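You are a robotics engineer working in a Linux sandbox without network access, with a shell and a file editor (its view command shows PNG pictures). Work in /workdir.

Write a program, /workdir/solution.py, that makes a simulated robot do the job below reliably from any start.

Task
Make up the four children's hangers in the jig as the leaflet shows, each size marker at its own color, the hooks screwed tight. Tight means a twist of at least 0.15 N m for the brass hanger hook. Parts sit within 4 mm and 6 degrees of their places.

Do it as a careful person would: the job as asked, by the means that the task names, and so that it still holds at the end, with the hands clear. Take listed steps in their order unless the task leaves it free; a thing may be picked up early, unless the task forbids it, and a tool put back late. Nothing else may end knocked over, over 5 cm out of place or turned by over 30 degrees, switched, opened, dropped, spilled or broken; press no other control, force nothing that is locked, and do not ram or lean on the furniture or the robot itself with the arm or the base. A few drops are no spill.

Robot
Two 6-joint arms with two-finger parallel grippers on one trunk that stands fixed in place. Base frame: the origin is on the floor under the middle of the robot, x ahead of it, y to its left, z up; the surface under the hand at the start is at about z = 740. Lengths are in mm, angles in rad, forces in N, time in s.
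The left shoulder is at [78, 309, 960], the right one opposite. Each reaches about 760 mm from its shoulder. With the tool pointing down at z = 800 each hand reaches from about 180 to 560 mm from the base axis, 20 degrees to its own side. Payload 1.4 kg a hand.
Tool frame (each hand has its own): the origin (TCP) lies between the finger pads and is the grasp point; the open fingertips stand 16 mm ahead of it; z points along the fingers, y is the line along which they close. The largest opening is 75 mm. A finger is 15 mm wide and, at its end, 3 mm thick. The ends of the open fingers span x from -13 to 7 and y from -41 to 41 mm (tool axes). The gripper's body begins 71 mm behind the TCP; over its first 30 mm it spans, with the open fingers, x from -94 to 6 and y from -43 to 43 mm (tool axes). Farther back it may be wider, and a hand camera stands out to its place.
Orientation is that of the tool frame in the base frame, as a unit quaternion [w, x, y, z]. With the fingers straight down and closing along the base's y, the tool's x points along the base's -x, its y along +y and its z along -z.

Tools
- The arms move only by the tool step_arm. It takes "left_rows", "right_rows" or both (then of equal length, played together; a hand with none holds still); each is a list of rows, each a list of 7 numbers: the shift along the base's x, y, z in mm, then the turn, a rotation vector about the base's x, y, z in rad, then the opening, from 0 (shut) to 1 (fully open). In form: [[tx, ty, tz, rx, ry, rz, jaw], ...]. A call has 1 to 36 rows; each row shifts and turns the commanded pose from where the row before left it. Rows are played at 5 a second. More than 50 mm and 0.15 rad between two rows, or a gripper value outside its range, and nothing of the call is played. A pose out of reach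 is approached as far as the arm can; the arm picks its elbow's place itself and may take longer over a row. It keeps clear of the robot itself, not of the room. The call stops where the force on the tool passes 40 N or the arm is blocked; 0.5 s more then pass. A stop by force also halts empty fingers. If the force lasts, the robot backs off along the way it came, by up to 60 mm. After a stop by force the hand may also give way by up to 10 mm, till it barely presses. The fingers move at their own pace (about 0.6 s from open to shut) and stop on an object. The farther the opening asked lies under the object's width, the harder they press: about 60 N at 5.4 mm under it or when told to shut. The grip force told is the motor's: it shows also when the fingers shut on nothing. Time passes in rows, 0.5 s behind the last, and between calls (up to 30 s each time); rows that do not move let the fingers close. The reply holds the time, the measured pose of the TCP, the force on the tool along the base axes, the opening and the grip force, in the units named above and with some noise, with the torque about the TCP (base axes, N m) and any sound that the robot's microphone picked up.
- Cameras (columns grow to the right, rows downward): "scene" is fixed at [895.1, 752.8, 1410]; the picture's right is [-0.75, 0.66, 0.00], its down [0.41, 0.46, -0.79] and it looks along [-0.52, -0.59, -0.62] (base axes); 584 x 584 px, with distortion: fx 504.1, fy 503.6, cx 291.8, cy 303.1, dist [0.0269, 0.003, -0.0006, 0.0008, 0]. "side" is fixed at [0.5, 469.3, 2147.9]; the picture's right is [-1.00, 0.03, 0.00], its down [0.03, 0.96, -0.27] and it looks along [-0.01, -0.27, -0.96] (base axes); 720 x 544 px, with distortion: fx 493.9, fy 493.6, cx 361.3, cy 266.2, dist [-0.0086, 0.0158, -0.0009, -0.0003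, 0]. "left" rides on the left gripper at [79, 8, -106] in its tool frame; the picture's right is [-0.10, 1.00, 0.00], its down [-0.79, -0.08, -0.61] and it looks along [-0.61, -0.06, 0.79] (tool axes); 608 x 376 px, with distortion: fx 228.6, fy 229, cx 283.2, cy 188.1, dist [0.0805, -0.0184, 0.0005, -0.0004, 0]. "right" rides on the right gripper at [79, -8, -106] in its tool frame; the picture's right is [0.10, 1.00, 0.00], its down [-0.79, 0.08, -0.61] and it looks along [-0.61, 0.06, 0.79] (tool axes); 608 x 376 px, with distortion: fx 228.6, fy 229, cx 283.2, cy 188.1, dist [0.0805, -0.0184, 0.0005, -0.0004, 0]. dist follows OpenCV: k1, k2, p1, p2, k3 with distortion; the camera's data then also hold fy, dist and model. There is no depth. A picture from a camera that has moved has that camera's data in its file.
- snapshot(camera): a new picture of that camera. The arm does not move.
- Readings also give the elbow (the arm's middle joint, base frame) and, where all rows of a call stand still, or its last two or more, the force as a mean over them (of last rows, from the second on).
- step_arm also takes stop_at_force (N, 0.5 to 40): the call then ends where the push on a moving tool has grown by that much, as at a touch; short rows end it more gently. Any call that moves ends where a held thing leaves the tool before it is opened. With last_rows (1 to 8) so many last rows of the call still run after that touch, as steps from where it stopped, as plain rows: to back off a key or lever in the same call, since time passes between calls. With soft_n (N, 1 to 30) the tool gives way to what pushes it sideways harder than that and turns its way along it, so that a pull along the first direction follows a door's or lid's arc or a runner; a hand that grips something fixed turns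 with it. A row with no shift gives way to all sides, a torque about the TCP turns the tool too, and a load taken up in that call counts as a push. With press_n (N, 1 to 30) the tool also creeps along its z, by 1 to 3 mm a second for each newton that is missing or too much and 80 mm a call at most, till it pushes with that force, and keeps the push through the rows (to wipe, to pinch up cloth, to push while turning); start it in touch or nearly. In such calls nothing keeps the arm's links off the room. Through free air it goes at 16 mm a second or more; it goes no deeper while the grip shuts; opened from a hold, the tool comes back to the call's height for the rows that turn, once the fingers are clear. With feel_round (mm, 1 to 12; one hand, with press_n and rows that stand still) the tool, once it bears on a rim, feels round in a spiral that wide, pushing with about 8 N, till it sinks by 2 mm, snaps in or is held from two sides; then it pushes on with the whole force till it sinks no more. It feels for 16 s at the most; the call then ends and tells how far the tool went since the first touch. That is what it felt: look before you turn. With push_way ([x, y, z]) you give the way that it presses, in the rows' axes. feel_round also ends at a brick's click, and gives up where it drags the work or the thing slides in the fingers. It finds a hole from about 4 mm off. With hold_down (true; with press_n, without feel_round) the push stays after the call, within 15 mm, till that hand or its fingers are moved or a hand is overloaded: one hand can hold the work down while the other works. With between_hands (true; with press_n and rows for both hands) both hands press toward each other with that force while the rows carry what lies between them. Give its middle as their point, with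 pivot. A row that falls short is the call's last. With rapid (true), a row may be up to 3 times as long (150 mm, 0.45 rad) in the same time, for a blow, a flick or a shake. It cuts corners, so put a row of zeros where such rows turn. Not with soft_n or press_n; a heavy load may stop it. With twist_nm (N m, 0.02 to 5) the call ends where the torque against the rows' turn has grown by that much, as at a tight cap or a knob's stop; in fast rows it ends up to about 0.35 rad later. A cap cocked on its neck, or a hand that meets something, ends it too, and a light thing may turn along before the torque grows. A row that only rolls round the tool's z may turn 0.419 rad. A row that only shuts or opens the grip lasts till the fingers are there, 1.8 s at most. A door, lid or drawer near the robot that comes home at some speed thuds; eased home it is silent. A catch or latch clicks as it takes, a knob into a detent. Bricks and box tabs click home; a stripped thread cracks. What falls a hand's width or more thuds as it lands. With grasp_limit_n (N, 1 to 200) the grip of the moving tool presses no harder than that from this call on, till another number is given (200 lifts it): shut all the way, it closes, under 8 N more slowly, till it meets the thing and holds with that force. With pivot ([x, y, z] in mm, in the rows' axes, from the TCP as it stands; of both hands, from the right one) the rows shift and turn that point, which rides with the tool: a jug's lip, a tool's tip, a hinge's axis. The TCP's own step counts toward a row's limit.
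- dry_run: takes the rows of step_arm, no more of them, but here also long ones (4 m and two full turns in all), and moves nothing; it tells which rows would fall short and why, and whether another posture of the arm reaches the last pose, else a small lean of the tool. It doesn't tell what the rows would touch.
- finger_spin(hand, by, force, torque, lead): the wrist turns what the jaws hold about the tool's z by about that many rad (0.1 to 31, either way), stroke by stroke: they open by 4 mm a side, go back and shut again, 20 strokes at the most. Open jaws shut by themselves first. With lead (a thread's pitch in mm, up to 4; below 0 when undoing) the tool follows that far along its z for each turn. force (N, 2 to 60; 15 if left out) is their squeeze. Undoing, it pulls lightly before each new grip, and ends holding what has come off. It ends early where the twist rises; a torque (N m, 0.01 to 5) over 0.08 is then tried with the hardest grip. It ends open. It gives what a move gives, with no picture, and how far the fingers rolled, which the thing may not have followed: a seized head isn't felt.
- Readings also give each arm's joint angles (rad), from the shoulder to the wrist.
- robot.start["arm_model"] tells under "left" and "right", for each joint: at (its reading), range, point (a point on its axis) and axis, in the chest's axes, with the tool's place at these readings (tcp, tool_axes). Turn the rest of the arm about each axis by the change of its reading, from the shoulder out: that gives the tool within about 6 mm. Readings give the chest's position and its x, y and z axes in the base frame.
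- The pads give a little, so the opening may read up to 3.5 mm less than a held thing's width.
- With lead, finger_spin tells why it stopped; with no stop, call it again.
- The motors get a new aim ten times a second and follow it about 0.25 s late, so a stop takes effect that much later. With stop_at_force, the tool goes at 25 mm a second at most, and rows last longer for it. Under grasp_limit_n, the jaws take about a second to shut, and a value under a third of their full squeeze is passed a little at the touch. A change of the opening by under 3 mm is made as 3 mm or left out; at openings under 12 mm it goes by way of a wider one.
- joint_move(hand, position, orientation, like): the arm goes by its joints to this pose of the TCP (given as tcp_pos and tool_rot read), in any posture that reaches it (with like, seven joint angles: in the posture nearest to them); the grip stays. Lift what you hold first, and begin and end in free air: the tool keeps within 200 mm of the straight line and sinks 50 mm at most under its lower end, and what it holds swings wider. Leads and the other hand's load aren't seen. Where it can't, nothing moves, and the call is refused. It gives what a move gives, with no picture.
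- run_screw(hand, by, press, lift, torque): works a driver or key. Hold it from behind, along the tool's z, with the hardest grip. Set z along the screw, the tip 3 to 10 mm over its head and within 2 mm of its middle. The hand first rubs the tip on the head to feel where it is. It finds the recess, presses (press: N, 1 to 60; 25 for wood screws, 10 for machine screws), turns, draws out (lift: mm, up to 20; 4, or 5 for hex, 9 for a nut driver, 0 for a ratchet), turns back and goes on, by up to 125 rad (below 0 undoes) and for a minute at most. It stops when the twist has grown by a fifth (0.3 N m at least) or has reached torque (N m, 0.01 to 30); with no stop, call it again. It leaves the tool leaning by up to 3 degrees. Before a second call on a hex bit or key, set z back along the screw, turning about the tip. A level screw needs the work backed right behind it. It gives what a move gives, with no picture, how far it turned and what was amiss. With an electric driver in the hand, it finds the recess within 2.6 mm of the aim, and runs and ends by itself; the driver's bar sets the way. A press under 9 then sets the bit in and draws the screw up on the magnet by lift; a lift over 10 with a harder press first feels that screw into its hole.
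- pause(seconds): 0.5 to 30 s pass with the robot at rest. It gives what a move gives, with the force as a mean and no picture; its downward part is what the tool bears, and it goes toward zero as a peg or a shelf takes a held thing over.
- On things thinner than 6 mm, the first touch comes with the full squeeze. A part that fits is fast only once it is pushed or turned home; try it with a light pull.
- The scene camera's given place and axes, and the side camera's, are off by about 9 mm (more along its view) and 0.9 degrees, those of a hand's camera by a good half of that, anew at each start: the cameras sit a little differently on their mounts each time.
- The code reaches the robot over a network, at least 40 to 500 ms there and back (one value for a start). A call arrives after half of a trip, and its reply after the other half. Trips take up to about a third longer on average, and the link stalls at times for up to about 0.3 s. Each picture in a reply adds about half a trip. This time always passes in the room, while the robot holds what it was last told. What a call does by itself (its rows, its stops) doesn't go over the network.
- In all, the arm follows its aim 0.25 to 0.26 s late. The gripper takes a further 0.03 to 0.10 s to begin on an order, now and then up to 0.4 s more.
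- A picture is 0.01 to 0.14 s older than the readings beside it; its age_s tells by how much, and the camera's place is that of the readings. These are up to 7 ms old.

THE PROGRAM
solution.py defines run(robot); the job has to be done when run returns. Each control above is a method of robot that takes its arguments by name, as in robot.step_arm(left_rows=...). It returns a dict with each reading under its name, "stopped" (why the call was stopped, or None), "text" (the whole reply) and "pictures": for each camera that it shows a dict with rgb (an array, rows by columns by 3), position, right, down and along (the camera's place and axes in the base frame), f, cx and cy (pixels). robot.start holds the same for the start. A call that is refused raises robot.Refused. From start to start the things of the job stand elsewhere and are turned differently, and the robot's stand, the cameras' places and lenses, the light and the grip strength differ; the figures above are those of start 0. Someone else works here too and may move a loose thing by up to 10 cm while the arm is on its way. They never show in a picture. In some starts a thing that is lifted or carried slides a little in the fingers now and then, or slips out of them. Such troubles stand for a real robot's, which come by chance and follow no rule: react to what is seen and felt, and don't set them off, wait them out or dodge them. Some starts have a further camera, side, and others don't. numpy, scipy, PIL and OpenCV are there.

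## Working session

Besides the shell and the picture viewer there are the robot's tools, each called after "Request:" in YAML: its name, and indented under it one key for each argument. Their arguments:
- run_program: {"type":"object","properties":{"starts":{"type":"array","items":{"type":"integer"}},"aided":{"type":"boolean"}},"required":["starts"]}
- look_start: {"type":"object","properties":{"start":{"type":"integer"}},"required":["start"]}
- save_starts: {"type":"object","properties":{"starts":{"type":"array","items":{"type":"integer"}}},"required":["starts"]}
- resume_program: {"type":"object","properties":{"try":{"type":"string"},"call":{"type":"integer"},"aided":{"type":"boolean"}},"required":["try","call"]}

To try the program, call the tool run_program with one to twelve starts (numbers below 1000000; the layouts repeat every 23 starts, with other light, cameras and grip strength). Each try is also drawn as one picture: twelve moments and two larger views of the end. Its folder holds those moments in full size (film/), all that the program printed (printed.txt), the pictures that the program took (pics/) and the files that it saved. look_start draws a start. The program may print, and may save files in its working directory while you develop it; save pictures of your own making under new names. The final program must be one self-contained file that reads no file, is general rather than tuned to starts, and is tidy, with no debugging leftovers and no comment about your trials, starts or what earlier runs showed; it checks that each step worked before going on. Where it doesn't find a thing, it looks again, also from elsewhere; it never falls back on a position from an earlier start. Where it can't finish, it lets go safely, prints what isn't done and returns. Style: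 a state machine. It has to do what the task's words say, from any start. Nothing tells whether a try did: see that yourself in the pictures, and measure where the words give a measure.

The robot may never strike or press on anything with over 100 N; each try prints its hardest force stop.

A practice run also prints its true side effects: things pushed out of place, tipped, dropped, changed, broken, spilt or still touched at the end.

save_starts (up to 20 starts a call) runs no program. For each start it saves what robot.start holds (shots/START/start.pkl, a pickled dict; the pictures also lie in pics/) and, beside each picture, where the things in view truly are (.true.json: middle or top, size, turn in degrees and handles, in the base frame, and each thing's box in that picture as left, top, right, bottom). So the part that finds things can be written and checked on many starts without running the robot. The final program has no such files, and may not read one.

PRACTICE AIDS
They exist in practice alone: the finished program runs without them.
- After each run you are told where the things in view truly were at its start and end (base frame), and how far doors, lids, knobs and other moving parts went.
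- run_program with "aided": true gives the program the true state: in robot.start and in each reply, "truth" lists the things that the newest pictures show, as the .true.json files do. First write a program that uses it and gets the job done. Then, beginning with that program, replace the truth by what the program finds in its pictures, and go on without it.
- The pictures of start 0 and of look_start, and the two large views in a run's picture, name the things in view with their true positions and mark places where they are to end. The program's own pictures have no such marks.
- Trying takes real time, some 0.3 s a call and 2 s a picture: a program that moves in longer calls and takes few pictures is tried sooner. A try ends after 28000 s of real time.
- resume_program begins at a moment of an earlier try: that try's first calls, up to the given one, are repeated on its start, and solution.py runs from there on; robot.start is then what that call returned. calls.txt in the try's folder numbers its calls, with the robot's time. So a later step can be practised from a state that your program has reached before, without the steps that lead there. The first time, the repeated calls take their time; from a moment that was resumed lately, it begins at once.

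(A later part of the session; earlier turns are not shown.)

```bash
cd /workdir && wc -l src/*.py exp/rec.py mock.py dev.py && cat build.sh && cat src/a_geom.py src/b_shape.py src/c_models.py
```

```text
   189 src/a_geom.py
   199 src/b_shape.py
   115 src/c_models.py
   162 src/d_pic.py
   201 src/e_rig.py
   232 src/f_arm.py
   218 src/g_world.py
   181 src/h_parts.py
   236 src/i_grips.py
   191 src/j_skills.py
    96 src/k_jig.py
   238 src/l_mount.py
   266 src/m_job.py
    67 exp/rec.py
    26 mock.py
    51 dev.py
  2668 total
#!/bin/bash
# build.sh final          -> solution.py without any debugging
# build.sh ['python line'] -> development build, with the line appended
cd /workdir
if [ "$1" = final ]; then cat src/*.py | grep -v '^ *trace(' > solution.py; else (cat src/*.py exp/rec.py; echo "$1") > solution.py; fi
python3 -m py_compile solution.py
import collections
import copy
import itertools
import math

import cv2
import numpy as np
from scipy import ndimage
from scipy.interpolate import splev, splprep
from scipy.spatial import ConvexHull, cKDTree
from scipy.spatial.transform import Rotation

# ======================================================================================
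# Geometry. Lengths in mm, angles in rad; a pose is a 4 x 4 matrix.
# ======================================================================================

DEG = math.pi / 180
EX, EY, EZ = np.eye(3)
TABLE = 740.0
HANDS = ("left", "right")
SIDE = {"left": 1.0, "right": -1.0}


def norm(v):
    return float(np.linalg.norm(v))


def unit(v):
    v = np.asarray(v, float)
    return v / np.maximum(np.linalg.norm(v, axis=-1, keepdims=True), 1e-12)


def wrap(angle, period=2 * math.pi):
    return (angle + period / 2) % period - period / 2


def turn(vector):
    """Rotation matrix of a rotation vector."""
    x, y, z = vector
    angle = math.sqrt(x * x + y * y + z * z)
    cross = np.array([[0.0, -z, y], [z, 0.0, -x], [-y, x, 0.0]])
    if angle < 1e-9:
        return np.eye(3) + cross
    return np.eye(3) + math.sin(angle) / angle * cross + (1 - math.cos(angle)) / angle ** 2 * cross @ cross


def turn_vector(matrix):
    return Rotation.from_matrix(matrix).as_rotvec()


def turn_between(a, b):
    """The smallest rotation that takes direction a to direction b."""
    a, b = unit(a), unit(b)
    axis = np.cross(a, b)
    if norm(axis) < 1e-9:
        axis = np.cross(a, EX if abs(a[0]) < 0.9 else EY)
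    return turn(unit(axis) * math.acos(np.clip(a @ b, -1, 1)))


def pose(position=(0, 0, 0), rotation=None):
    result = np.eye(4)
    result[:3, 3] = position
    if rotation is not None:
        result[:3, :3] = rotation
    return result


def flat_pose(x, y, z, yaw):
    return pose((x, y, z), turn(EZ * yaw))


def inverse(frame):
    return pose(-frame[:3, :3].T @ frame[:3, 3], frame[:3, :3].T)


def apply(frame, points):
    return np.asarray(points, float) @ frame[:3, :3].T + frame[:3, 3]


def nudge(frame, step):
    """The frame shifted (step[:3]) and turned (step[3:]) in its own axes."""
    return frame @ pose(step[:3], turn(step[3:]))


def difference(a, b):
    """The step for which nudge(a, step) is b."""
    relative = inverse(a) @ b
    return np.r_[relative[:3, 3], turn_vector(relative[:3, :3])]


def shifted(frame, shift):
    return pose(frame[:3, 3] + shift, frame[:3, :3])


def turned_about(frame, point, rotation):
    return pose(point + rotation @ (frame[:3, 3] - point), rotation @ frame[:3, :3])


def blend(a, b, share):
    """The pose this share of the straight way from a to b."""
    return pose(a[:3, 3] + share * (b[:3, 3] - a[:3, 3]), turn(share * turn_vector(b[:3, :3] @ a[:3, :3].T)) @ a[:3, :3])


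def apart(a, b):
    """The distance and the angle between two poses."""
    return norm(a[:3, 3] - b[:3, 3]), norm(turn_vector(b[:3, :3] @ a[:3, :3].T))


def heading(direction):
    return math.atan2(direction[1], direction[0])


def level(angle):
    return np.array([math.cos(angle), math.sin(angle), 0.0])


def tilt_of(frame):
    return math.acos(np.clip(frame[2, 2], -1, 1))


def tool_axes(yaw, pitch=0.0, roll=0.0):
    """Fingers down and the camera looking along yaw; pitch swings the fingers that way too."""
    return turn(EZ * yaw) @ turn(-EY * pitch) @ turn(EX * roll) @ np.diag([-1.0, 1.0, -1.0])


# ======================================================================================
# Arm kinematics
# ======================================================================================

JOINT_LOW = np.array([-2.583, -1.535, 0.42, -1.535, 0.035, -2.059])
JOINT_HIGH = np.array([3.019, 2.059, 3.054, 1.535, 3.106, 2.059])
JOINT_HOME = np.array([0, 0, math.pi / 2, 0, math.pi / 2, 0])
JOINT_POINTS = np.array([[0, 0, 0], [20, 0, 0], [20, 0, 264], [265, 0, 324], [339, 0, 324], [339, 0, 324.0]])
TOOL_AT_HOME = pose((505.3, 0, 280), np.array([[0, 0, 1], [0, 1, 0], [-1, 0, 0.0]]))
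UPPER_ARM, FOREARM, FOREARM_BEND = 264.0, math.hypot(245, 60), math.atan2(60, 245)
WRIST_LINK, WRIST_IN_TOOL = 74.0, np.array([-44, 0, -166.3])


def arm_base(hand):
    return np.array([60, 300 * SIDE[hand], 960.0])


def forward(hand, joints):
    """The tool's pose, and a point on and the direction of each joint's axis."""
    side = SIDE[hand]
    frame, points, axes = pose(arm_base(hand)), [], []
    for point, axis, angle in zip(JOINT_POINTS, (-side * EZ, EY, EY, EY, side * EZ, -side * EX), joints - JOINT_HOME):
        points.append(apply(frame, point))
        axes.append(frame[:3, :3] @ axis)
        rotation = turn(axis * angle)
        frame = frame @ pose(point - rotation @ point, rotation)
    return frame @ TOOL_AT_HOME, np.array(points), np.array(axes)


def backward(hand, tool):
    """Joint angles for a pose of the tool (elbow up), or None where it is too far."""
    side = SIDE[hand]
    wx, wy, wz = apply(tool, WRIST_IN_TOOL) - arm_base(hand)
    swing = math.atan2(wy, wx)
    out, across = level(swing), level(swing + math.pi / 2)
    fingers = tool[:3, 2]
    pitch = math.atan2(-fingers[2], fingers @ out)
    far = math.hypot(wx, wy) - JOINT_POINTS[1, 0] - WRIST_LINK * math.cos(pitch)
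    high = wz + WRIST_LINK * math.sin(pitch)
    span = math.hypot(far, high)
    if not 60 < span < UPPER_ARM + FOREARM - 0.5:
        return None
    shoulder = math.atan2(far, high) - math.acos((UPPER_ARM ** 2 + span ** 2 - FOREARM ** 2) / (2 * UPPER_ARM * span))
    elbow = math.pi / 2 + FOREARM_BEND - math.acos((UPPER_ARM ** 2 + FOREARM ** 2 - span ** 2) / (2 * UPPER_ARM * FOREARM))
    up = out * math.sin(pitch) + EZ * math.cos(pitch)
    sideways = math.asin(max(-1.0, min(1.0, fingers @ across)))
    beside = across * math.cos(sideways) - (out * math.cos(pitch) - EZ * math.sin(pitch)) * math.sin(sideways)
    roll = math.atan2(tool[:3, 1] @ up, tool[:3, 1] @ beside)
    return JOINT_HOME + [-side * swing, shoulder, elbow, pitch - shoulder - elbow, side * sideways, -side * roll]


def joint_room(joints):
    """How far the joint nearest to its end is from it; below zero where there is no posture."""
    return -1.0 if joints is None else float(min((joints - JOINT_LOW).min(), (JOINT_HIGH - joints).min()))


def gravity_torques(hand, joints):
    """Rough torques of the arm's own weight about its joints, N m."""
    tool, points, axes = forward(hand, joints)
    weights = np.array([0, 12, 10, 4, 4, 6.0])
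    centres = np.array([points[0], points[1:3].mean(0), points[2:4].mean(0), points[3:5].mean(0), points[4],
                        apply(tool, (-35, 0, -90))])
    levers = np.array([weights[i:] @ (centres[i:] - points[i]) for i in range(6)])
    return (levers[:, 0] * axes[:, 1] - levers[:, 1] * axes[:, 0]) / 1000


# ======================================================================================
# Shapes: unions of convex pieces, each with a tint that sets it off from what is behind it
# ======================================================================================

TINTS = {"any": (0, 0, 0), "dark": (-1, -1, -1), "light": (1, 1, 1), "mat": (-1, 0.6, 0), "wood": (1, 0, -1),
         "cedar": (1, -1, 0), "brass": (0.5, 0.5, -1), "pink": (0.7, -1, 0.3), "yellow": (0.5, 0.5, -1),
         "green": (-0.6, 1, -0.4), "blue": (-1, 0, 1), "wall": (0, 0, 0)}


class Marks:
    """Points on edges: where they are, which way the edge runs, which way is outward, the inner side's tint."""

    def __init__(self, table):
        self.table = table
        self.at, self.along, self.out, self.tint = (table[:, i:i + 3] for i in (0, 3, 6, 9))

    def __len__(self):
        return len(self.table)

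    def __getitem__(self, which):
        return Marks(self.table[which])

    @staticmethod
    def of(at, along, out, tint):
        return Marks(np.hstack(np.broadcast_arrays(at, along, out, unit(TINTS[tint or "any"]))))

    @staticmethod
    def join(many):
        return Marks(np.vstack([np.zeros((0, 12))] + [marks.table for marks in many]))

    @staticmethod
    def line(a, b, out, tint, spacing=4.0):
        a, b = np.array(a, float), np.array(b, float)
        count = max(1, round(norm(b - a) / spacing))
        return Marks.of(a + np.outer((np.arange(count) + 0.5) / count, b - a), unit(b - a), np.array(out, float), tint)

    @staticmethod
    def rectangle(x0, x1, y0, y1, z, tint, spacing=4.0, inset=0.0):
        return Marks.join([Marks.line((x0 + inset, y0, z), (x1 - inset, y0, z), -EY, tint, spacing),
                           Marks.line((x0 + inset, y1, z), (x1 - inset, y1, z), EY, tint, spacing),
                           Marks.line((x0, y0 + inset, z), (x0, y1 - inset, z), -EX, tint, spacing),
                           Marks.line((x1, y0 + inset, z), (x1, y1 - inset, z), EX, tint, spacing)])

    @staticmethod
    def circle(radius, z, tint, count, outward=1.0):
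        rim = np.array([level(angle) for angle in np.arange(count) * 2 * math.pi / count])
        return Marks.of(rim * radius + EZ * z, np.cross(EZ, rim), rim * outward, tint)

    def moved(self, frame):
        rotation = frame[:3, :3].T
        return Marks(np.hstack([apply(frame, self.at), self.along @ rotation, self.out @ rotation, self.tint]))


class Piece:
    """A convex solid. One without a tint only stands in the way."""

    def __init__(self, corners, tint, spacing=4.0):
        hull = ConvexHull(np.asarray(corners, float))
        self.corners, self.tint = hull.points[hull.vertices], tint
        self.planes = np.unique(hull.equations.round(6), axis=0)
        self.centre = (self.corners.min(0) + self.corners.max(0)) / 2
        self.radius = np.linalg.norm(self.corners - self.centre, axis=1).max()
        marks, sides = [], []
        for face, (corner_ids, neighbours) in enumerate(zip(hull.simplices, hull.neighbors)):
            for k, other in enumerate(neighbours):
                pair = hull.equations[[face, other]]
                if other > face and pair[0, :3] @ pair[1, :3] < 0.9999:
                    a, b = hull.points[np.delete(corner_ids, k)]
                    marks.append(Marks.line(a, b, unit(pair[:, :3].sum(0)), tint, spacing))
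                    sides += [pair] * len(marks[-1])
        self.marks, self.sides = Marks.join(marks), np.array(sides)
        rim = self.corners[::max(1, len(self.corners) // 12) | 1]
        self.core = rim + 0.2 * (self.corners.mean(0) - rim)

    def outline(self, eye):
        facing = self.sides @ np.r_[eye, 1.0] > 0
        return self.marks[facing[:, 0] != facing[:, 1]]

    def entry(self, eye, rays):
        """How far along each ray the solid begins; infinite for rays that pass it."""
        result = np.full(len(rays), np.inf)
        offset = self.centre - eye
        near = offset @ offset - (rays @ offset) ** 2 < self.radius ** 2
        if near.any():
            slope = rays[near] @ self.planes[:, :3].T
            reach = -(self.planes @ np.r_[eye, 1.0] + 0.1) / np.where(np.abs(slope) < 1e-9, 1e-9, slope)
            first = np.where(slope < 0, reach, -np.inf).max(1)
            last = np.where(slope >= 0, reach, np.inf).min(1)
            result[near] = np.where((first < last) & (last > 0), first, np.inf)
        return result

    def distance(self, points):
        """At most the points' distance from the solid; below zero inside it."""
        return (points @ self.planes[:, :3].T + self.planes[:, 3]).max(1)


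class Wire:
    """A round wire along a path; it can stand in for a Piece."""

    def __init__(self, path, thickness, tint):
        self.corners, self.half, self.tint = np.asarray(path, float), thickness / 2, tint
        self.marks = Marks.of(self.corners, unit(np.gradient(self.corners, axis=0)), EY, tint)
        self.core = self.corners[1::3]

    def outline(self, eye):
        marks = self.marks[1:-1]
        aside = unit(np.cross(marks.along, marks.at - eye))
        return Marks.join([Marks.of(marks.at + aside * self.half * k, marks.along, aside * k, self.tint) for k in (-1, 1)])

    def entry(self, eye, rays):
        offsets = self.corners - eye
        reach = rays @ offsets.T
        return np.where((offsets ** 2).sum(1) - reach ** 2 < (self.half - 0.1) ** 2, reach, np.inf).min(1)

    def distance(self, points):
        return np.linalg.norm(points[:, None] - self.corners[::2], axis=2).min(1) - self.half


def box(x0, x1, y0, y1, z0, z1, tint, spacing=4.0):
    return Piece(list(itertools.product((x0, x1), (y0, y1), (z0, z1))), tint, spacing)


def lathe(profile, tint, spacing=2.0, sides=24):
    """A solid of revolution about z from (radius, height) pairs."""
    return Piece([level(k * 2 * math.pi / sides) * radius + EZ * z for radius, z in profile for k in range(sides)], tint, spacing)


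def slab(outline, thickness, tint):
    """An outline in the x-z plane, given a thickness along y."""
    return Piece([(x, y, z) for x, z in outline for y in (-thickness / 2, thickness / 2)], tint)


class Shape:
    def __init__(self, pieces, drawn=()):
        self.pieces, self.drawn = list(pieces), Marks.join(drawn)
        points = np.vstack([part for piece in self.pieces for part in (piece.corners, piece.marks.at)])
        self.low, self.high = points.min(0), points.max(0)
        grain = np.clip(norm(self.high - self.low) / 25, 2.0, 9.0)
        self.points = points[np.unique(np.round(points / grain), axis=0, return_index=True)[1]]
        self.middle, self.radius = (self.low + self.high) / 2, norm(self.high - self.low) / 2 + 2
        self.core = np.vstack([np.zeros((0, 3))] + [piece.core for piece in self.pieces if piece.tint])

    def entry(self, eye, rays, tint=None):
        return np.min([np.full(len(rays), np.inf)] + [piece.entry(eye, rays) for piece in self.pieces if tint in (None, piece.tint)], 0)

    def distance(self, points, enough):
        """How near the nearest of these points comes; anything over `enough` is told as that."""
        points = points[((points > self.low - enough) & (points < self.high + enough)).all(1)]
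        return min([enough] + [piece.distance(points).min() for piece in self.pieces]) if len(points) else enough

    def hides(self, eye, points, slack=0.8):
        rays, offset = unit(points - eye), self.middle - eye
        hidden = offset @ offset - (rays @ offset) ** 2 < self.radius ** 2
        if hidden.any():
            hidden[hidden] = self.entry(eye, rays[hidden]) < np.linalg.norm(points[hidden] - eye, axis=1) - slack
        return hidden

    def edges(self, eye):
        """The outline and the drawn edges as they show from this point, all in the shape's frame."""
        found = [self.drawn]
        for tint in dict.fromkeys(piece.tint for piece in self.pieces if piece.tint):
            marks = Marks.join([piece.outline(eye) for piece in self.pieces if piece.tint == tint])
            aside = unit(np.cross(marks.along, marks.at - eye))
            marks.out[:] = aside * np.sign((aside * marks.out).sum(1))[:, None]
            found.append(marks[np.isinf(self.entry(eye, unit(marks.at + 0.6 * marks.out - eye), tint))])
        marks = Marks.join(found)
        return marks[~self.hides(eye, marks.at)]


class Group:
    """Shapes that are fitted to pictures as one; members are (shape, pose) pairs."""

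    def __init__(self, members):
        self.members = members
        self.middle = np.mean([apply(frame, shape.middle) for shape, frame in members], 0)

    def edges(self, eye):
        marks = Marks.join([shape.edges(apply(inverse(frame), eye)).moved(frame) for shape, frame in self.members])
        for shape, frame in self.members:
            marks = marks[~shape.hides(apply(inverse(frame), eye), apply(inverse(frame), marks.at), 1.5)]
        return marks


def gap(these, those, enough=15.0):
    """The least distance between two lists of (shape, pose), up to `enough`."""
    for a, at in these:
        middle = apply(at, a.middle)
        for b, bt in those:
            if norm(apply(bt, b.middle) - middle) < a.radius + b.radius + enough:
                relative = inverse(bt) @ at
                enough = b.distance(apply(relative, a.points), enough)
                enough = a.distance(apply(inverse(relative), b.points), enough)
    return enough


def lowest(solids):
    return min((shape.points @ frame[2, :3]).min() + frame[2, 3] for shape, frame in solids)


# ======================================================================================
# The gripper and the things of the job
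# ======================================================================================

def camera_mount(position, axes):
    u, _, vt = np.linalg.svd(np.array(axes))
    return pose(position, u @ vt)


MOUNT = {"left": camera_mount((79.54, 8.17, -107.31), [[-.09751, -.78698, -.60922], [.99523, -.0772, -.05957], [-.00015, -.61213, .79076]]),
         "right": camera_mount((80.28, -8.55, -107.18), [[.09732, -.78711, -.60909], [.99525, .07708, .05941], [.00019, -.61198, .79087]])}
WIDEST = 75.0
FINGERTIP = 16.0
HOVER = 40.0

COLOURS = ("pink", "yellow", "green", "blue")
DISCS = ("ring",) + COLOURS
COUNTS = {"body": 4, "ring": 4, **dict.fromkeys(COLOURS, 1), "hook": 4}
# Hues are log(red / green) and log(blue / green), against the table's.
HUES = {"body": (0.22, -0.35), "ring": (0.52, -0.22), "pink": (0.45, 0.17), "yellow": (0.17, -0.9),
        "green": (-0.55, -0.35), "blue": (-0.45, 0.45), "hook": (0.14, -0.58)}
GROUND_HUES = np.float32([(0, 0), (-0.22, -0.05)])
LOOKS_AS_LARGE_AS = {"body": 5000, "ring": 900, **dict.fromkeys(COLOURS, 400), "hook": 650}
SLOTS = (-99.0, -33.0, 33.0, 99.0)
RACK_SLOTS = (-60.0, -20.0, 20.0, 60.0)
PEGS = [(x, y) for x in (0.0, 70.0) for y in SLOTS]
PLATE = 8.0
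JIG_PLATE, JIG_TOP, WALLS = 15.0, 62.0, 24.0
BODY_TOP, STUD_TOP, BODY_WIDTH = 62.0, 94.0, 11.0
RING_RADIUS, RING_HEIGHT = 18.0, 9.0
MARKER_RADIUS, MARKER_HEIGHT = 10.5, 16.0
NUT_RADIUS, NUT_HEIGHT, WIRE, LOOP_RADIUS, LOOP_CENTRE = 7.0, 16.0, 3.9, 19.9, 57.6


def finger_shape(side):
    """Cross-sections are (z, front x, back x, inner y, outer y)."""
    sections = [(16, 3.75, -4.5, 0.2, 2.2), (12, 7.5, -8.7, 0.2, 2.65), (7.2, 4.9, -11.4, -0.3, 4.4),
                (-28, 7.9, -44.5, 1.6, 11.8), (-50.6, 4.7, -65.3, 3.5, 25.4)]
    rings = [[(x, y * side, z) for x in (front, back) for y in (inner, outer)] for z, front, back, inner, outer in sections]
    return Shape([Piece(a + b, "dark", 1.0 if a is rings[0] else 2.0) for a, b in zip(rings, rings[1:])])


def jig_shape(strip):
    """The strip with the colour patches lies on the -y side; without it the jig looks the same both ways round."""
    pieces = [box(-139.7, 139.7, -69.4, 69.4, 0, 15, "dark", 5)]
    drawn, patches = [], [Marks.rectangle(-135.2, 135.2, -67.15, -46.7, 15, "light", 5)]
    for x in SLOTS:
        for side in (-1, 1):
            a, b = sorted((x + side * 7.8, x + side * 11.9))
            pieces.append(box(a, b, -42, 42, 15, 61, "wall", 6))
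            drawn.append(Marks.rectangle(a, b, -42, 42, 61, "any", 6))
            patches.append(Marks.line((x + side * 27.1, -62, 15), (x + side * 27.1, -52, 15), EX * side, "dark", 2.5))
    return Shape(pieces, drawn + patches * strip)


def rack_shape():
    return Shape([box(-141.7, 141.7, -85, 85, 0, 6.3, "mat", 5)] + [box(-30, 30, y - 11, y + 11, 6.3, 45, None) for y in RACK_SLOTS])


def mat_shape():
    peg = lathe([(2.15, 6.5), (2.15, 16)], "wood", sides=8).corners
    return Shape([box(-105.1, 105.1, -135.2, 135.2, 0, 6.5, "mat", 5)] + [Piece(peg + (x, y, 0), "wood", 2) for x, y in PEGS])


def body_shape():
    half = [(0, 34.6), (0, 60.6), (22, 60.6), (128.8, 14), (128.8, 3.5), (119.8, 0)]
    halves = [slab([(side * x, z) for x, z in half], 10.3, "wood") for side in (-1, 1)]
    return Shape(halves + [lathe([(3, 60.6), (3, STUD_TOP)], None, sides=12)])


def disc_shape(radius, height, tint):
    holes = [Marks.circle(3.55, side * height / 2, tint, 12, -1) for side in (-1, 1)]
    return Shape([lathe([(radius, -height / 2), (radius, height / 2)], tint, 3, 32)], holes)


def loop_point(angle):
    return np.array([LOOP_RADIUS * math.cos(angle), 0, LOOP_CENTRE + LOOP_RADIUS * math.sin(angle)])


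def hook_shape():
    """The nut's foot is at the origin, the loop stands in the x-z plane and is open toward +x."""
    knots = [(0, 0, NUT_HEIGHT), (0, 0, 20.6), (0, 0, 25.2), (-1.35, 0, 31.7)] + [loop_point(a) for a in np.linspace(215, -34, 12) * DEG]
    path = np.array(splev(np.linspace(0, 1, 64), splprep(np.array(knots).T, s=0)[0])).T
    return Shape([lathe([(NUT_RADIUS, 0), (NUT_RADIUS, NUT_HEIGHT)], "brass", 2, 16), Wire(path, WIRE, "brass")])


def solid_finger(side):
    sections = [(16, 4, -5, 3), (11, 7.5, -10, 3.2), (0, 7.5, -19, 6.2), (-28, 8, -45, 12), (-52, 8, -66, 26), (-71, 8, -66, 26)]
    rings = [[(x, y * side, z) for x in (front, back) for y in (0, outer)] for z, front, back, outer in sections]
    return Shape([Piece(a + b, None) for a, b in zip(rings, rings[1:])])


def solid_hand(hand):
    """The gripper's body, the wrist, and the camera on its bracket."""
    camera = apply(MOUNT[hand], box(-23, 23, -23, 23, -24, 3, None).corners)
    wrist = lathe([(40, -240), (40, -101)], None, 12, 10).corners + (-44, 0, 0)
    return Shape([box(-94, 8, -45, 45, -101, -62, None), Piece(wrist, None), Piece(camera, None), box(-10, 80, -20, 20, -145, -115, None)])


def hand_solids(hand, tool, opening):
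    return [(SOLID_FINGERS[side], tool @ pose(EY * side * opening / 2)) for side in (-1, 1)] + [(SOLID_HANDS[hand], tool)]


SOLID_FINGERS = {side: solid_finger(side) for side in (-1, 1)}
SOLID_HANDS = {hand: solid_hand(hand) for hand in HANDS}
FINGERS = {side: finger_shape(side) for side in (-1, 1)}
PALM = Shape([box(-94, 10, -62, 62, -101, -50, "dark")])
PEGS_ALONE = Shape(mat_shape().pieces[1:])
STRIP = Shape([box(-138, 138, -69, -45, 13, 17, None)])
PLAIN_JIG = jig_shape(False)
SHAPES = {"jig": jig_shape(True), "rack": rack_shape(), "mat": mat_shape(), "body": body_shape(), "hook": hook_shape(),
          "ring": disc_shape(RING_RADIUS, RING_HEIGHT + 0.2, "cedar"),
          **{colour: disc_shape(MARKER_RADIUS - 0.1, MARKER_HEIGHT + 0.2, colour) for colour in COLOURS}}
```

```bash
cd /workdir && cat src/e_rig.py src/f_arm.py
```

```text
# ======================================================================================
# Calibration: the arms' errors and the fixtures' places, from the hand cameras' pictures
# ======================================================================================

class View(Picture):
    """A hand camera's picture together with the state of its arm."""

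    numbers = itertools.count()

    def __init__(self, data, hand, opening, load=None):
        super().__init__(data)
        self.hand, self.opening, self.load = hand, opening, load
        self.joints = backward(hand, self.told @ inverse(MOUNT[hand]))
        self.tool = self.told @ inverse(MOUNT[hand])
        self.number, self.give = next(View.numbers), np.zeros(6)
        self.seen = {}

    def fingers(self):
        return [(FINGERS[k], self.tool @ pose(EY * k * self.opening / 2)) for k in (-1, 1)]

    def mask_gripper(self, grow, fingers=True, load=True):
        back = inverse(self.camera)
        self.blind = self.cover(PALM, back @ self.tool, grow)
        for shape, place in self.fingers() if fingers else []:
            self.blind |= self.cover(shape, back @ place, grow)
        if load and self.load:
            self.blind |= self.cover(self.load[0], back @ self.tool @ self.load[1], grow + 3)


class Rig:
    """A Gaussian belief about each arm (joint offsets, sag, play, camera mount) and the fixtures (x, y, yaw)."""

    USUAL = np.r_[[0.0] * 6, np.array([0.06, 0.33, 0.65, 0.3, 0.1]) * DEG, [0.0] * 6]
    ARM = np.r_[np.array([1.2, 1.2, 1.6, 1.8, 1.6, 3.0, 0.04, 0.2, 0.25, 0.5, 0.12]) * DEG, [3.8] * 3, [0.3 * DEG] * 3]
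    GIVE = np.array([0.07, 0.07, 0.07, 0.09, 0.09, 0.15]) * DEG
    PLACE = np.array([20.0, 20.0, 5 * DEG])
    PIXEL = 0.8

    def __init__(self):
        size = len(self.ARM)
        self.index = {hand: np.arange(size) + k * size for k, hand in enumerate(HANDS)}
        self.usual, self.spread = np.tile(self.USUAL, 2), np.tile(self.ARM, 2)
        self.values, self.sureness = self.usual, np.diag(self.spread ** -2.0)
        self.fixtures, self.shapes, self.lessons = {}, {}, {}
        self.give = {hand: np.zeros(6) for hand in HANDS}

    def copy(self):
        twin = copy.copy(self)
        vars(twin).update({name: value.copy() for name, value in vars(self).items()})
        return twin

    def place(self, name, shape, guess, spread=PLACE):
        """Begin a new belief about where a fixture stands."""
        self.fixtures[name], self.shapes[name] = np.arange(3) + len(self.values), shape
        self.usual, self.spread, self.values = np.r_[self.usual, guess], np.r_[self.spread, spread], np.r_[self.values, guess]
        self.solve()

    def pose_of(self, name, values=None):
        x, y, yaw = (self.values if values is None else values)[self.fixtures[name]]
        return flat_pose(x, y, TABLE, yaw)

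    @staticmethod
    def bends(hand, joints):
        """How much each of an arm's eleven error terms bends each joint."""
        torques = gravity_torques(hand, joints)
        return np.c_[np.eye(6), np.diag(torques)[:, 1:5], np.eye(6)[5] * np.clip(torques[5] / 0.05, -1, 1)]

    def joint_errors(self, hand, joints):
        return self.bends(hand, joints) @ self.values[self.index[hand][:11]] + self.give[hand]

    def true_tool(self, hand, read):
        joints = backward(hand, read)
        return read if joints is None else forward(hand, joints + self.joint_errors(hand, joints))[0]

    def read_joints(self, hand, tool):
        """The joint readings at which the tool truly has this pose; None if there are none."""
        joints = backward(hand, tool)
        if joints is None:
            return None
        return joints - self.joint_errors(hand, joints - self.joint_errors(hand, joints))

    def mount(self, hand, values=None):
        return nudge(MOUNT[hand], (self.values if values is None else values)[self.index[hand][11:]])

    def set_view(self, view, values):
        """Put the view where these values say; gives the twists of its tool and of its camera alone, per value."""
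        own, bends = self.index[view.hand], self.bends(view.hand, view.joints)
        view.tool, points, axes = forward(view.hand, view.joints + bends @ values[own[:11]] + view.give)
        view.camera = view.tool @ self.mount(view.hand, values)
        arm, mount = np.zeros((2, 6, len(values) + 6))
        arm[:, -6:] = twist_about(points, axes).T
        arm[:, own[:11]] = arm[:, -6:] @ bends
        mount[:, own[11:]] = twists_at(view.eye, view.camera[:3, :3])
        return arm, mount

    def refresh(self, views):
        for view in views:
            self.set_view(view, self.values)

    def targets(self, view, values, names, screens):
        """For each name: its marks in this view, and their twist against the camera per value."""
        arm, mount = self.set_view(view, values)
        result = {}
        for name in names:
            if name == "fingers":
                pair = view.fingers()
                result[name] = Marks.join([view.visible(*pair[k], [pair[1 - k]]) for k in (0, 1)]), -mount
            else:
                frame, own = self.pose_of(name, values), np.zeros_like(arm)
                own[:, self.fixtures[name]] = twists_at(frame[:3, 3])[:, [0, 1, 5]]
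                others = [(self.shapes[n], self.pose_of(n, values)) for n in self.fixtures if n != name]
                result[name] = view.visible(self.shapes[name], frame, others + screens(self, values)), own - arm - mount
        return {name: pair for name, pair in result.items() if len(pair[0]) >= 25}

    def solve(self):
        """Weigh all lessons together; one that is at odds with the rest counts for less."""
        size = len(self.values)
        lessons = [(np.pad(rows, ((0, 0), (0, size - rows.shape[1]))), sides) for rows, sides in self.lessons.values()]
        for strictness in (0.0, 0.05, 0.3, 0.3):
            self.sureness, evidence = np.diag(self.spread ** -2.0), self.usual / self.spread ** 2
            for rows, sides in lessons:
                weight = 1 / (1 + strictness * np.mean((rows @ self.values - sides) ** 2)) ** 1.5
                self.sureness += weight * rows.T @ rows
                evidence += weight * rows.T @ sides
            self.values = np.linalg.solve(self.sureness, evidence)

    def search(self, view, names, screens, state, spread, random):
        """Where the belief is vague, move the state to the best of many trial alignments."""
        for name in names:
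            view.give = state[-6:]
            target = self.targets(view, state[:-6], [name], screens).get(name)
            if target is None:
                continue
            marks, twists = target
            marks = marks[marks.tint.any(1)]
            marks = marks[::max(1, len(marks) // 90)]
            cover = twists @ spread @ twists.T
            trials = random.multivariate_normal(np.zeros(6), cover, 1200, method="eigh")
            moves = view.project(marks.at + trials[:40, None, :3] + np.cross(trials[:40, None, 3:], marks.at)) - view.project(marks.at)
            doubt = math.sqrt(np.mean(moves ** 2)) if len(marks) > 15 else 0.0
            if doubt < 1.2:
                continue
            width, best, scale = float(np.clip(0.5 * doubt, 2, 10)), np.zeros((1, 6)), 1.0
            for _ in range(5):
                tried = np.vstack([best, best[random.integers(len(best), size=len(trials))] + trials * scale])
                merit = view.contrast(marks, tried, width)
                best = tried[np.argsort(-merit)[:10]]
                trials = random.permutation(trials)[:500]
                width, scale = max(1.5, 0.62 * width), 0.55 * scale
            if merit.max() > 0.3:
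                gain = spread @ twists.T @ np.linalg.inv(cover + 1e-9 * np.diag(np.diag(cover)))
                state = state + gain @ best[0]
                spread = spread - 0.97 * gain @ twists @ spread
        return state

    def align(self, view, names, screens, state, prior):
        """Lay the fixtures on the view's edges. Gives a merit, how well each agrees, and equations for the state."""
        mean, seen = np.r_[self.values, np.zeros(6)], {}
        for span in (4, 3, 2.5, 2, 2):
            view.give = state[-6:]
            rows, sides, merit, seen = [np.zeros((0, len(mean)))], [np.zeros(0)], 0.0, {}
            for name, (marks, twists) in self.targets(view, state[:-6], names, screens).items():
                errors, slopes, weights = view.match(marks, span)
                seen[name] = agreement(errors, weights)
                merit += seen[name] * math.sqrt(len(marks))
                if span > 2 or seen[name] > 0.38:
                    roots = np.sqrt(weights / (1 + weights.sum() / 150)) / self.PIXEL
                    q, r = np.linalg.qr(twist_slopes(marks, slopes) * roots[:, None])
                    rows.append(r @ twists)
                    sides.append(rows[-1] @ state - q.T @ (errors * roots))
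            rows, sides = np.vstack(rows), np.concatenate(sides)
            state = np.linalg.solve(prior + rows.T @ rows, prior @ mean + rows.T @ sides)
        return merit, seen, rows, sides

    def learn(self, view, names, screens=lambda rig, values: []):
        """Align the view with these fixtures and keep what it shows. view.seen tells how well each agreed."""
        starts = [] if view.number not in self.lessons else [np.r_[self.values, view.give]]
        self.lessons.pop(view.number, None)
        self.solve()
        mean, random, results = np.r_[self.values, np.zeros(6)], np.random.default_rng(view.number), []
        self.set_view(view, self.values)
        view.mask_gripper(4, "fingers" not in names)
        for doubt in (1.3, 1.3, 2.0, 3.0):
            prior = np.pad(self.sureness / doubt ** 2, (0, 6))
            prior[-6:, -6:] = np.diag((2 * doubt * self.GIVE) ** -2.0)
            state = starts.pop() if starts else self.search(view, random.permutation(names), screens, mean, np.linalg.inv(prior), random)
            results.append(self.align(view, names, screens, state, prior))
            if min(results[-1][1].values(), default=1) > 0.52:
                break
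        _, view.seen, rows, sides = max(results, key=lambda result: result[0])
        play = rows[:, -6:] * self.GIVE
        whiten = np.linalg.inv(np.linalg.cholesky(np.eye(len(rows)) + play @ play.T))
        if len(rows):
            self.lessons[view.number] = whiten @ rows[:, :-6], whiten @ sides
            self.solve()
        view.give = self.GIVE * (play.T @ whiten.T @ whiten @ (sides - rows[:, :-6] @ self.values))
        self.give[view.hand] = view.give
        self.set_view(view, self.values)
        view.mask_gripper(3)


# ======================================================================================
# Moving an arm
# ======================================================================================

class Setback(Exception):
    """A step did not work out; the state machine looks again and takes it up anew."""


class Arm:
    """One arm. Poses given to it are true poses in the room; it corrects for the arm's errors."""

    def __init__(self, robot, hand, world):
        self.robot, self.hand, self.world, self.rig = robot, hand, world, world.rig
        self.note(robot.start)
        self.command, self.jaw = self.read, self.opening
        self.held, self.hold, self.width = None, np.eye(4), 0.0
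        self.margin = 0.12
        world.arms[hand] = self

    def note(self, reply):
        w, x, y, z = reply[self.hand + "_tool_rot"]
        self.read = pose(reply[self.hand + "_tcp_pos"], Rotation.from_quat([x, y, z, w]).as_matrix())
        self.force = np.array(reply[self.hand + "_ft_force"], float)
        self.moment = np.array(reply[self.hand + "_moment"], float)
        self.opening = float(reply[self.hand + "_opening"])

    @property
    def tool(self):
        return self.rig.true_tool(self.hand, self.read)

    @property
    def aim(self):
        """The true pose that the arm is told to take; against a touch it lies beyond the tool."""
        return self.rig.true_tool(self.hand, self.command)

    def room(self, tool):
        """How far the joints are from their ends, both as they read and as they truly stand."""
        return min(joint_room(self.rig.read_joints(self.hand, tool)), joint_room(backward(self.hand, tool)))

    def solids(self, tool=None, opening=None):
        tool = self.tool if tool is None else tool
        solids = hand_solids(self.hand, tool, self.opening if opening is None else opening)
        return solids + ([(self.held.shape, tool @ self.hold)] if self.held else [])

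    def as_read(self, tool):
        joints = self.rig.read_joints(self.hand, tool)
        if joint_room(joints) < 0:
            raise Setback("a pose is out of reach")
        return forward(self.hand, joints)[0]

    def send(self, goals, jaws=None, **options):
        """Play one row for each goal (a pose as the arm reads it). Tells whether the call was stopped."""
        jaws = [self.jaw] * len(goals) if jaws is None else jaws
        for first in range(0, len(goals), 36):
            rows, before = [], self.command
            for goal, jaw in zip(goals[first:first + 36], jaws[first:first + 36]):
                step = np.r_[goal[:3, 3] - before[:3, 3], turn_vector(goal[:3, :3] @ before[:3, :3].T)]
                rows.append([*map(float, step.round(5)), float(np.clip(jaw / WIDEST, 0, 1))])
                before, self.jaw = goal, jaw
            reply = self.robot.step_arm(**{self.hand + "_rows": rows}, **options)
            self.note(reply)
            self.command = before
            stop = reply["stopped"] or ("fell short" if "as far as the arm can" in reply["text"] else None)
            if stop:
                trace("  stopped", self.hand, stop)
                self.command = self.read
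            if self.held and self.jaw == 0 and (self.opening < self.width - max(1.6, 0.2 * self.width) or "left the" in (stop or "")):
                part, self.held = self.held, None
                self.world.lose(part, self.tool[:3, 3])
                raise Setback("the %s slipped out of the fingers" % part.kind)
            if stop:
                return stop
        return None

    def follow(self, waypoints, pace=30.0, spin=0.13, rest=0, **options):
        """Go straight from one pose (as read) to the next."""
        goals = [self.command]
        for point in waypoints:
            start, (length, angle) = goals[-1], apart(goals[-1], point)
            count = max(1, math.ceil(max(length / pace, angle / spin) - 1e-6))
            goals += [blend(start, point, (k + 1) / count) for k in range(count)]
        return self.send(goals[1:] + goals[-1:] * rest, **options)

    def line(self, tool, pace=15.0, **options):
        """Go straight to a pose."""
        start, (length, angle) = self.aim, apart(self.aim, tool)
        count = max(1, int(max(length / 40, angle / 0.25)))
        return self.follow([self.as_read(blend(start, tool, (k + 1) / count)) for k in range(count)], pace, **options)

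    def push(self, shift, pace=5.0, **options):
        """Shift the aim, keeping whatever pressure there is."""
        return self.follow([shifted(self.command, shift)], pace, **options)

    def spin(self, point, angle, feed=0.0, **options):
        """Turn about the upright through a point, rising by feed."""
        start, count = self.aim, math.ceil(abs(angle) / 0.14)
        shares = np.arange(1, count + 1) / count
        return self.send([self.as_read(shifted(turned_about(start, point, turn(EZ * angle * s)), EZ * feed * s)) for s in shares], **options)

    def settle(self, tool, tolerance=0.5, tries=4):
        """In free air, correct until the readings say that the tool is there."""
        goal = self.as_read(tool)
        for _ in range(tries):
            length, angle = apart(self.read, goal)
            if length < tolerance and angle < 0.6 * DEG * max(1.0, tolerance):
                break
            turned = goal[:3, :3] @ self.read[:3, :3].T @ self.command[:3, :3]
            self.follow([pose(self.command[:3, 3] + goal[:3, 3] - self.read[:3, 3], turned)], 10.0, rest=1)
            self.command = goal

    def jaws(self, opening):
        if abs(opening - self.jaw) > 0.5:
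            self.send([self.command] * 3, [opening] * 3)

    def shut(self, force):
        self.send([self.command] * 5, [0.0] * 5, grasp_limit_n=force)

    def take(self, part, hold):
        self.held, self.hold, self.width = part, hold, self.opening

    def twist(self):
        """The torque about the fingers' axis, from the last joint alone, whose friction is the least."""
        axes = self.read[:3, :3]
        return float(axes[:, 2] @ (self.moment + np.cross(-axes @ WRIST_IN_TOOL / 1000, self.force)))

    def look(self):
        data = self.robot.snapshot(camera=self.hand)["pictures"][self.hand]
        return View(data, self.hand, self.opening, self.held and (self.held.shape, self.hold))

    def observe(self):
        """A picture that is aligned with the fixtures."""
        view = self.look()
        self.world.learn(view)
        return view

    def clearance(self, tool, obstacles, opening=None, enough=15.0):
        solids = self.solids(tool, opening)
        return gap(solids, obstacles, min(enough, self.world.headroom(solids)))

    def sweep(self, a, b):
        """Joint angles on the way from one posture to another."""
        count = max(1, math.ceil(np.abs(b - a).max() / 0.07))
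        return [a + (b - a) * (k + 1) / count for k in range(count)]

    def raised(self, tool, height):
        """A posture above this pose, drawn in toward the arm's base as far as reach demands."""
        inward = unit((arm_base(self.hand) - tool[:3, 3]) * (1, 1, 0))
        for back in range(0, 260, 10):
            above = shifted(tool, EZ * height + inward * back)
            if self.room(above) > self.margin:
                return self.rig.read_joints(self.hand, above)
        return None

    def detours(self, here, tool):
        """Lists of postures to go by: none, then higher and higher ones, then such as come in from the side."""
        yield []
        floor = max(here[2, 3], tool[2, 3])
        for aside, height in itertools.product((None,) + tuple(range(8)), (0, 30, 60, 100, 140, 190)):
            shift = np.zeros(3) if aside is None else 75 * level(self.bearing(tool[:3, 3]) + math.pi + aside * 135 * DEG)
            stops = [self.raised(p, floor + height - p[2, 3]) for p in (here, shifted(tool, shift))]
            yield stops if aside is None else stops + [self.raised(shifted(tool, shift), 5)]
            if aside is not None:
                yield [self.raised(shifted(here, shift), 5), self.raised(shifted(here, shift), floor + height - here[2, 3]),
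                       self.raised(tool, floor + height - tool[2, 3])]

    def route(self, tool):
        """Postures that lead to the pose with room to spare; None if there is no way."""
        obstacles = self.world.obstacles(self)
        start, end = backward(self.hand, self.command), self.rig.read_joints(self.hand, tool)
        if start is None or joint_room(end) < 0:
            return None
        here = self.aim
        first, last = self.clearance(here, obstacles), self.clearance(tool, obstacles)

        def free(joints):
            at = forward(self.hand, joints + self.rig.joint_errors(self.hand, joints))[0]
            wanted = min(12.0, first - 1 + 0.15 * apart(at, here)[0], last - 1 + 0.15 * apart(at, tool)[0])
            return self.clearance(at, obstacles, enough=max(wanted, 1.0)) >= wanted

        for stops in self.detours(here, tool):
            if all(stop is not None for stop in stops):
                stops = [start] + stops + [end]
                way = [joints for a, b in zip(stops, stops[1:]) for joints in self.sweep(a, b)]
                if all(map(free, way[::3] + way[1::3] + way[2::3])):
                    return way
        return None

    def travel(self, tool):
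        """Go to a pose through free air."""
        way = self.route(tool)
        if way is None:
            raise Setback("no free way for the %s hand" % self.hand)
        poses = [forward(self.hand, joints)[0] for joints in way]
        if self.follow(poses, 40.0, rest=1):
            raise Setback("the %s hand was stopped on its way" % self.hand)
        if apart(self.read, self.command)[0] > 4:
            self.settle(tool, 2.0)

    def park(self):
        home = pose((230, 100 + 380 * SIDE[self.hand], 1000), tool_axes(0))
        if apart(self.aim, home)[0] > 20:
            self.travel(home)

    def make_way(self, point):
        """Have the other arm leave the place where this one is to work."""
        for other in self.world.arms.values():
            if other is not self and SIDE[other.hand] * (other.tool[1, 3] - point[1]) < 330:
                other.park()

    def facing(self, target, distance, yaw, pitch=0.0, roll=0.0):
        """The pose from which the camera has the target in the free middle of its picture."""
        axes = tool_axes(yaw, pitch, roll)
        sight = unit((-0.38, -0.06 * SIDE[self.hand], 0.92))
        return pose(target - axes @ (sight * distance + MOUNT[self.hand][:3, 3]), axes)

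    def bearing(self, point):
        return heading(point - arm_base(self.hand))

    def vantage(self, target, distance, yaw, pitch=0.0, roll=0.0):
        """A free pose near the one asked for from which the camera faces the target, or None."""
        obstacles = self.world.obstacles(self)
        options = itertools.product((0, -20, 20, 45, 70, 100), (0, 6, 12, 18, 26, 34), (0, 15, 30, 50))
        for farther, lean, back in sorted(options, key=lambda o: abs(o[0]) / 20 + o[1] / 6 + o[2] / 10):
            outward = self.bearing(target)
            heads = yaw - np.clip(wrap(yaw - outward), -back * DEG, back * DEG)
            tool = self.facing(target, distance + farther, heads, pitch, roll)
            tool = turned_about(tool, target, turn(-level(outward + math.pi / 2) * lean * DEG))
            if self.room(tool) > self.margin and self.clearance(tool, obstacles) > 12:
                return tool
        return None
```

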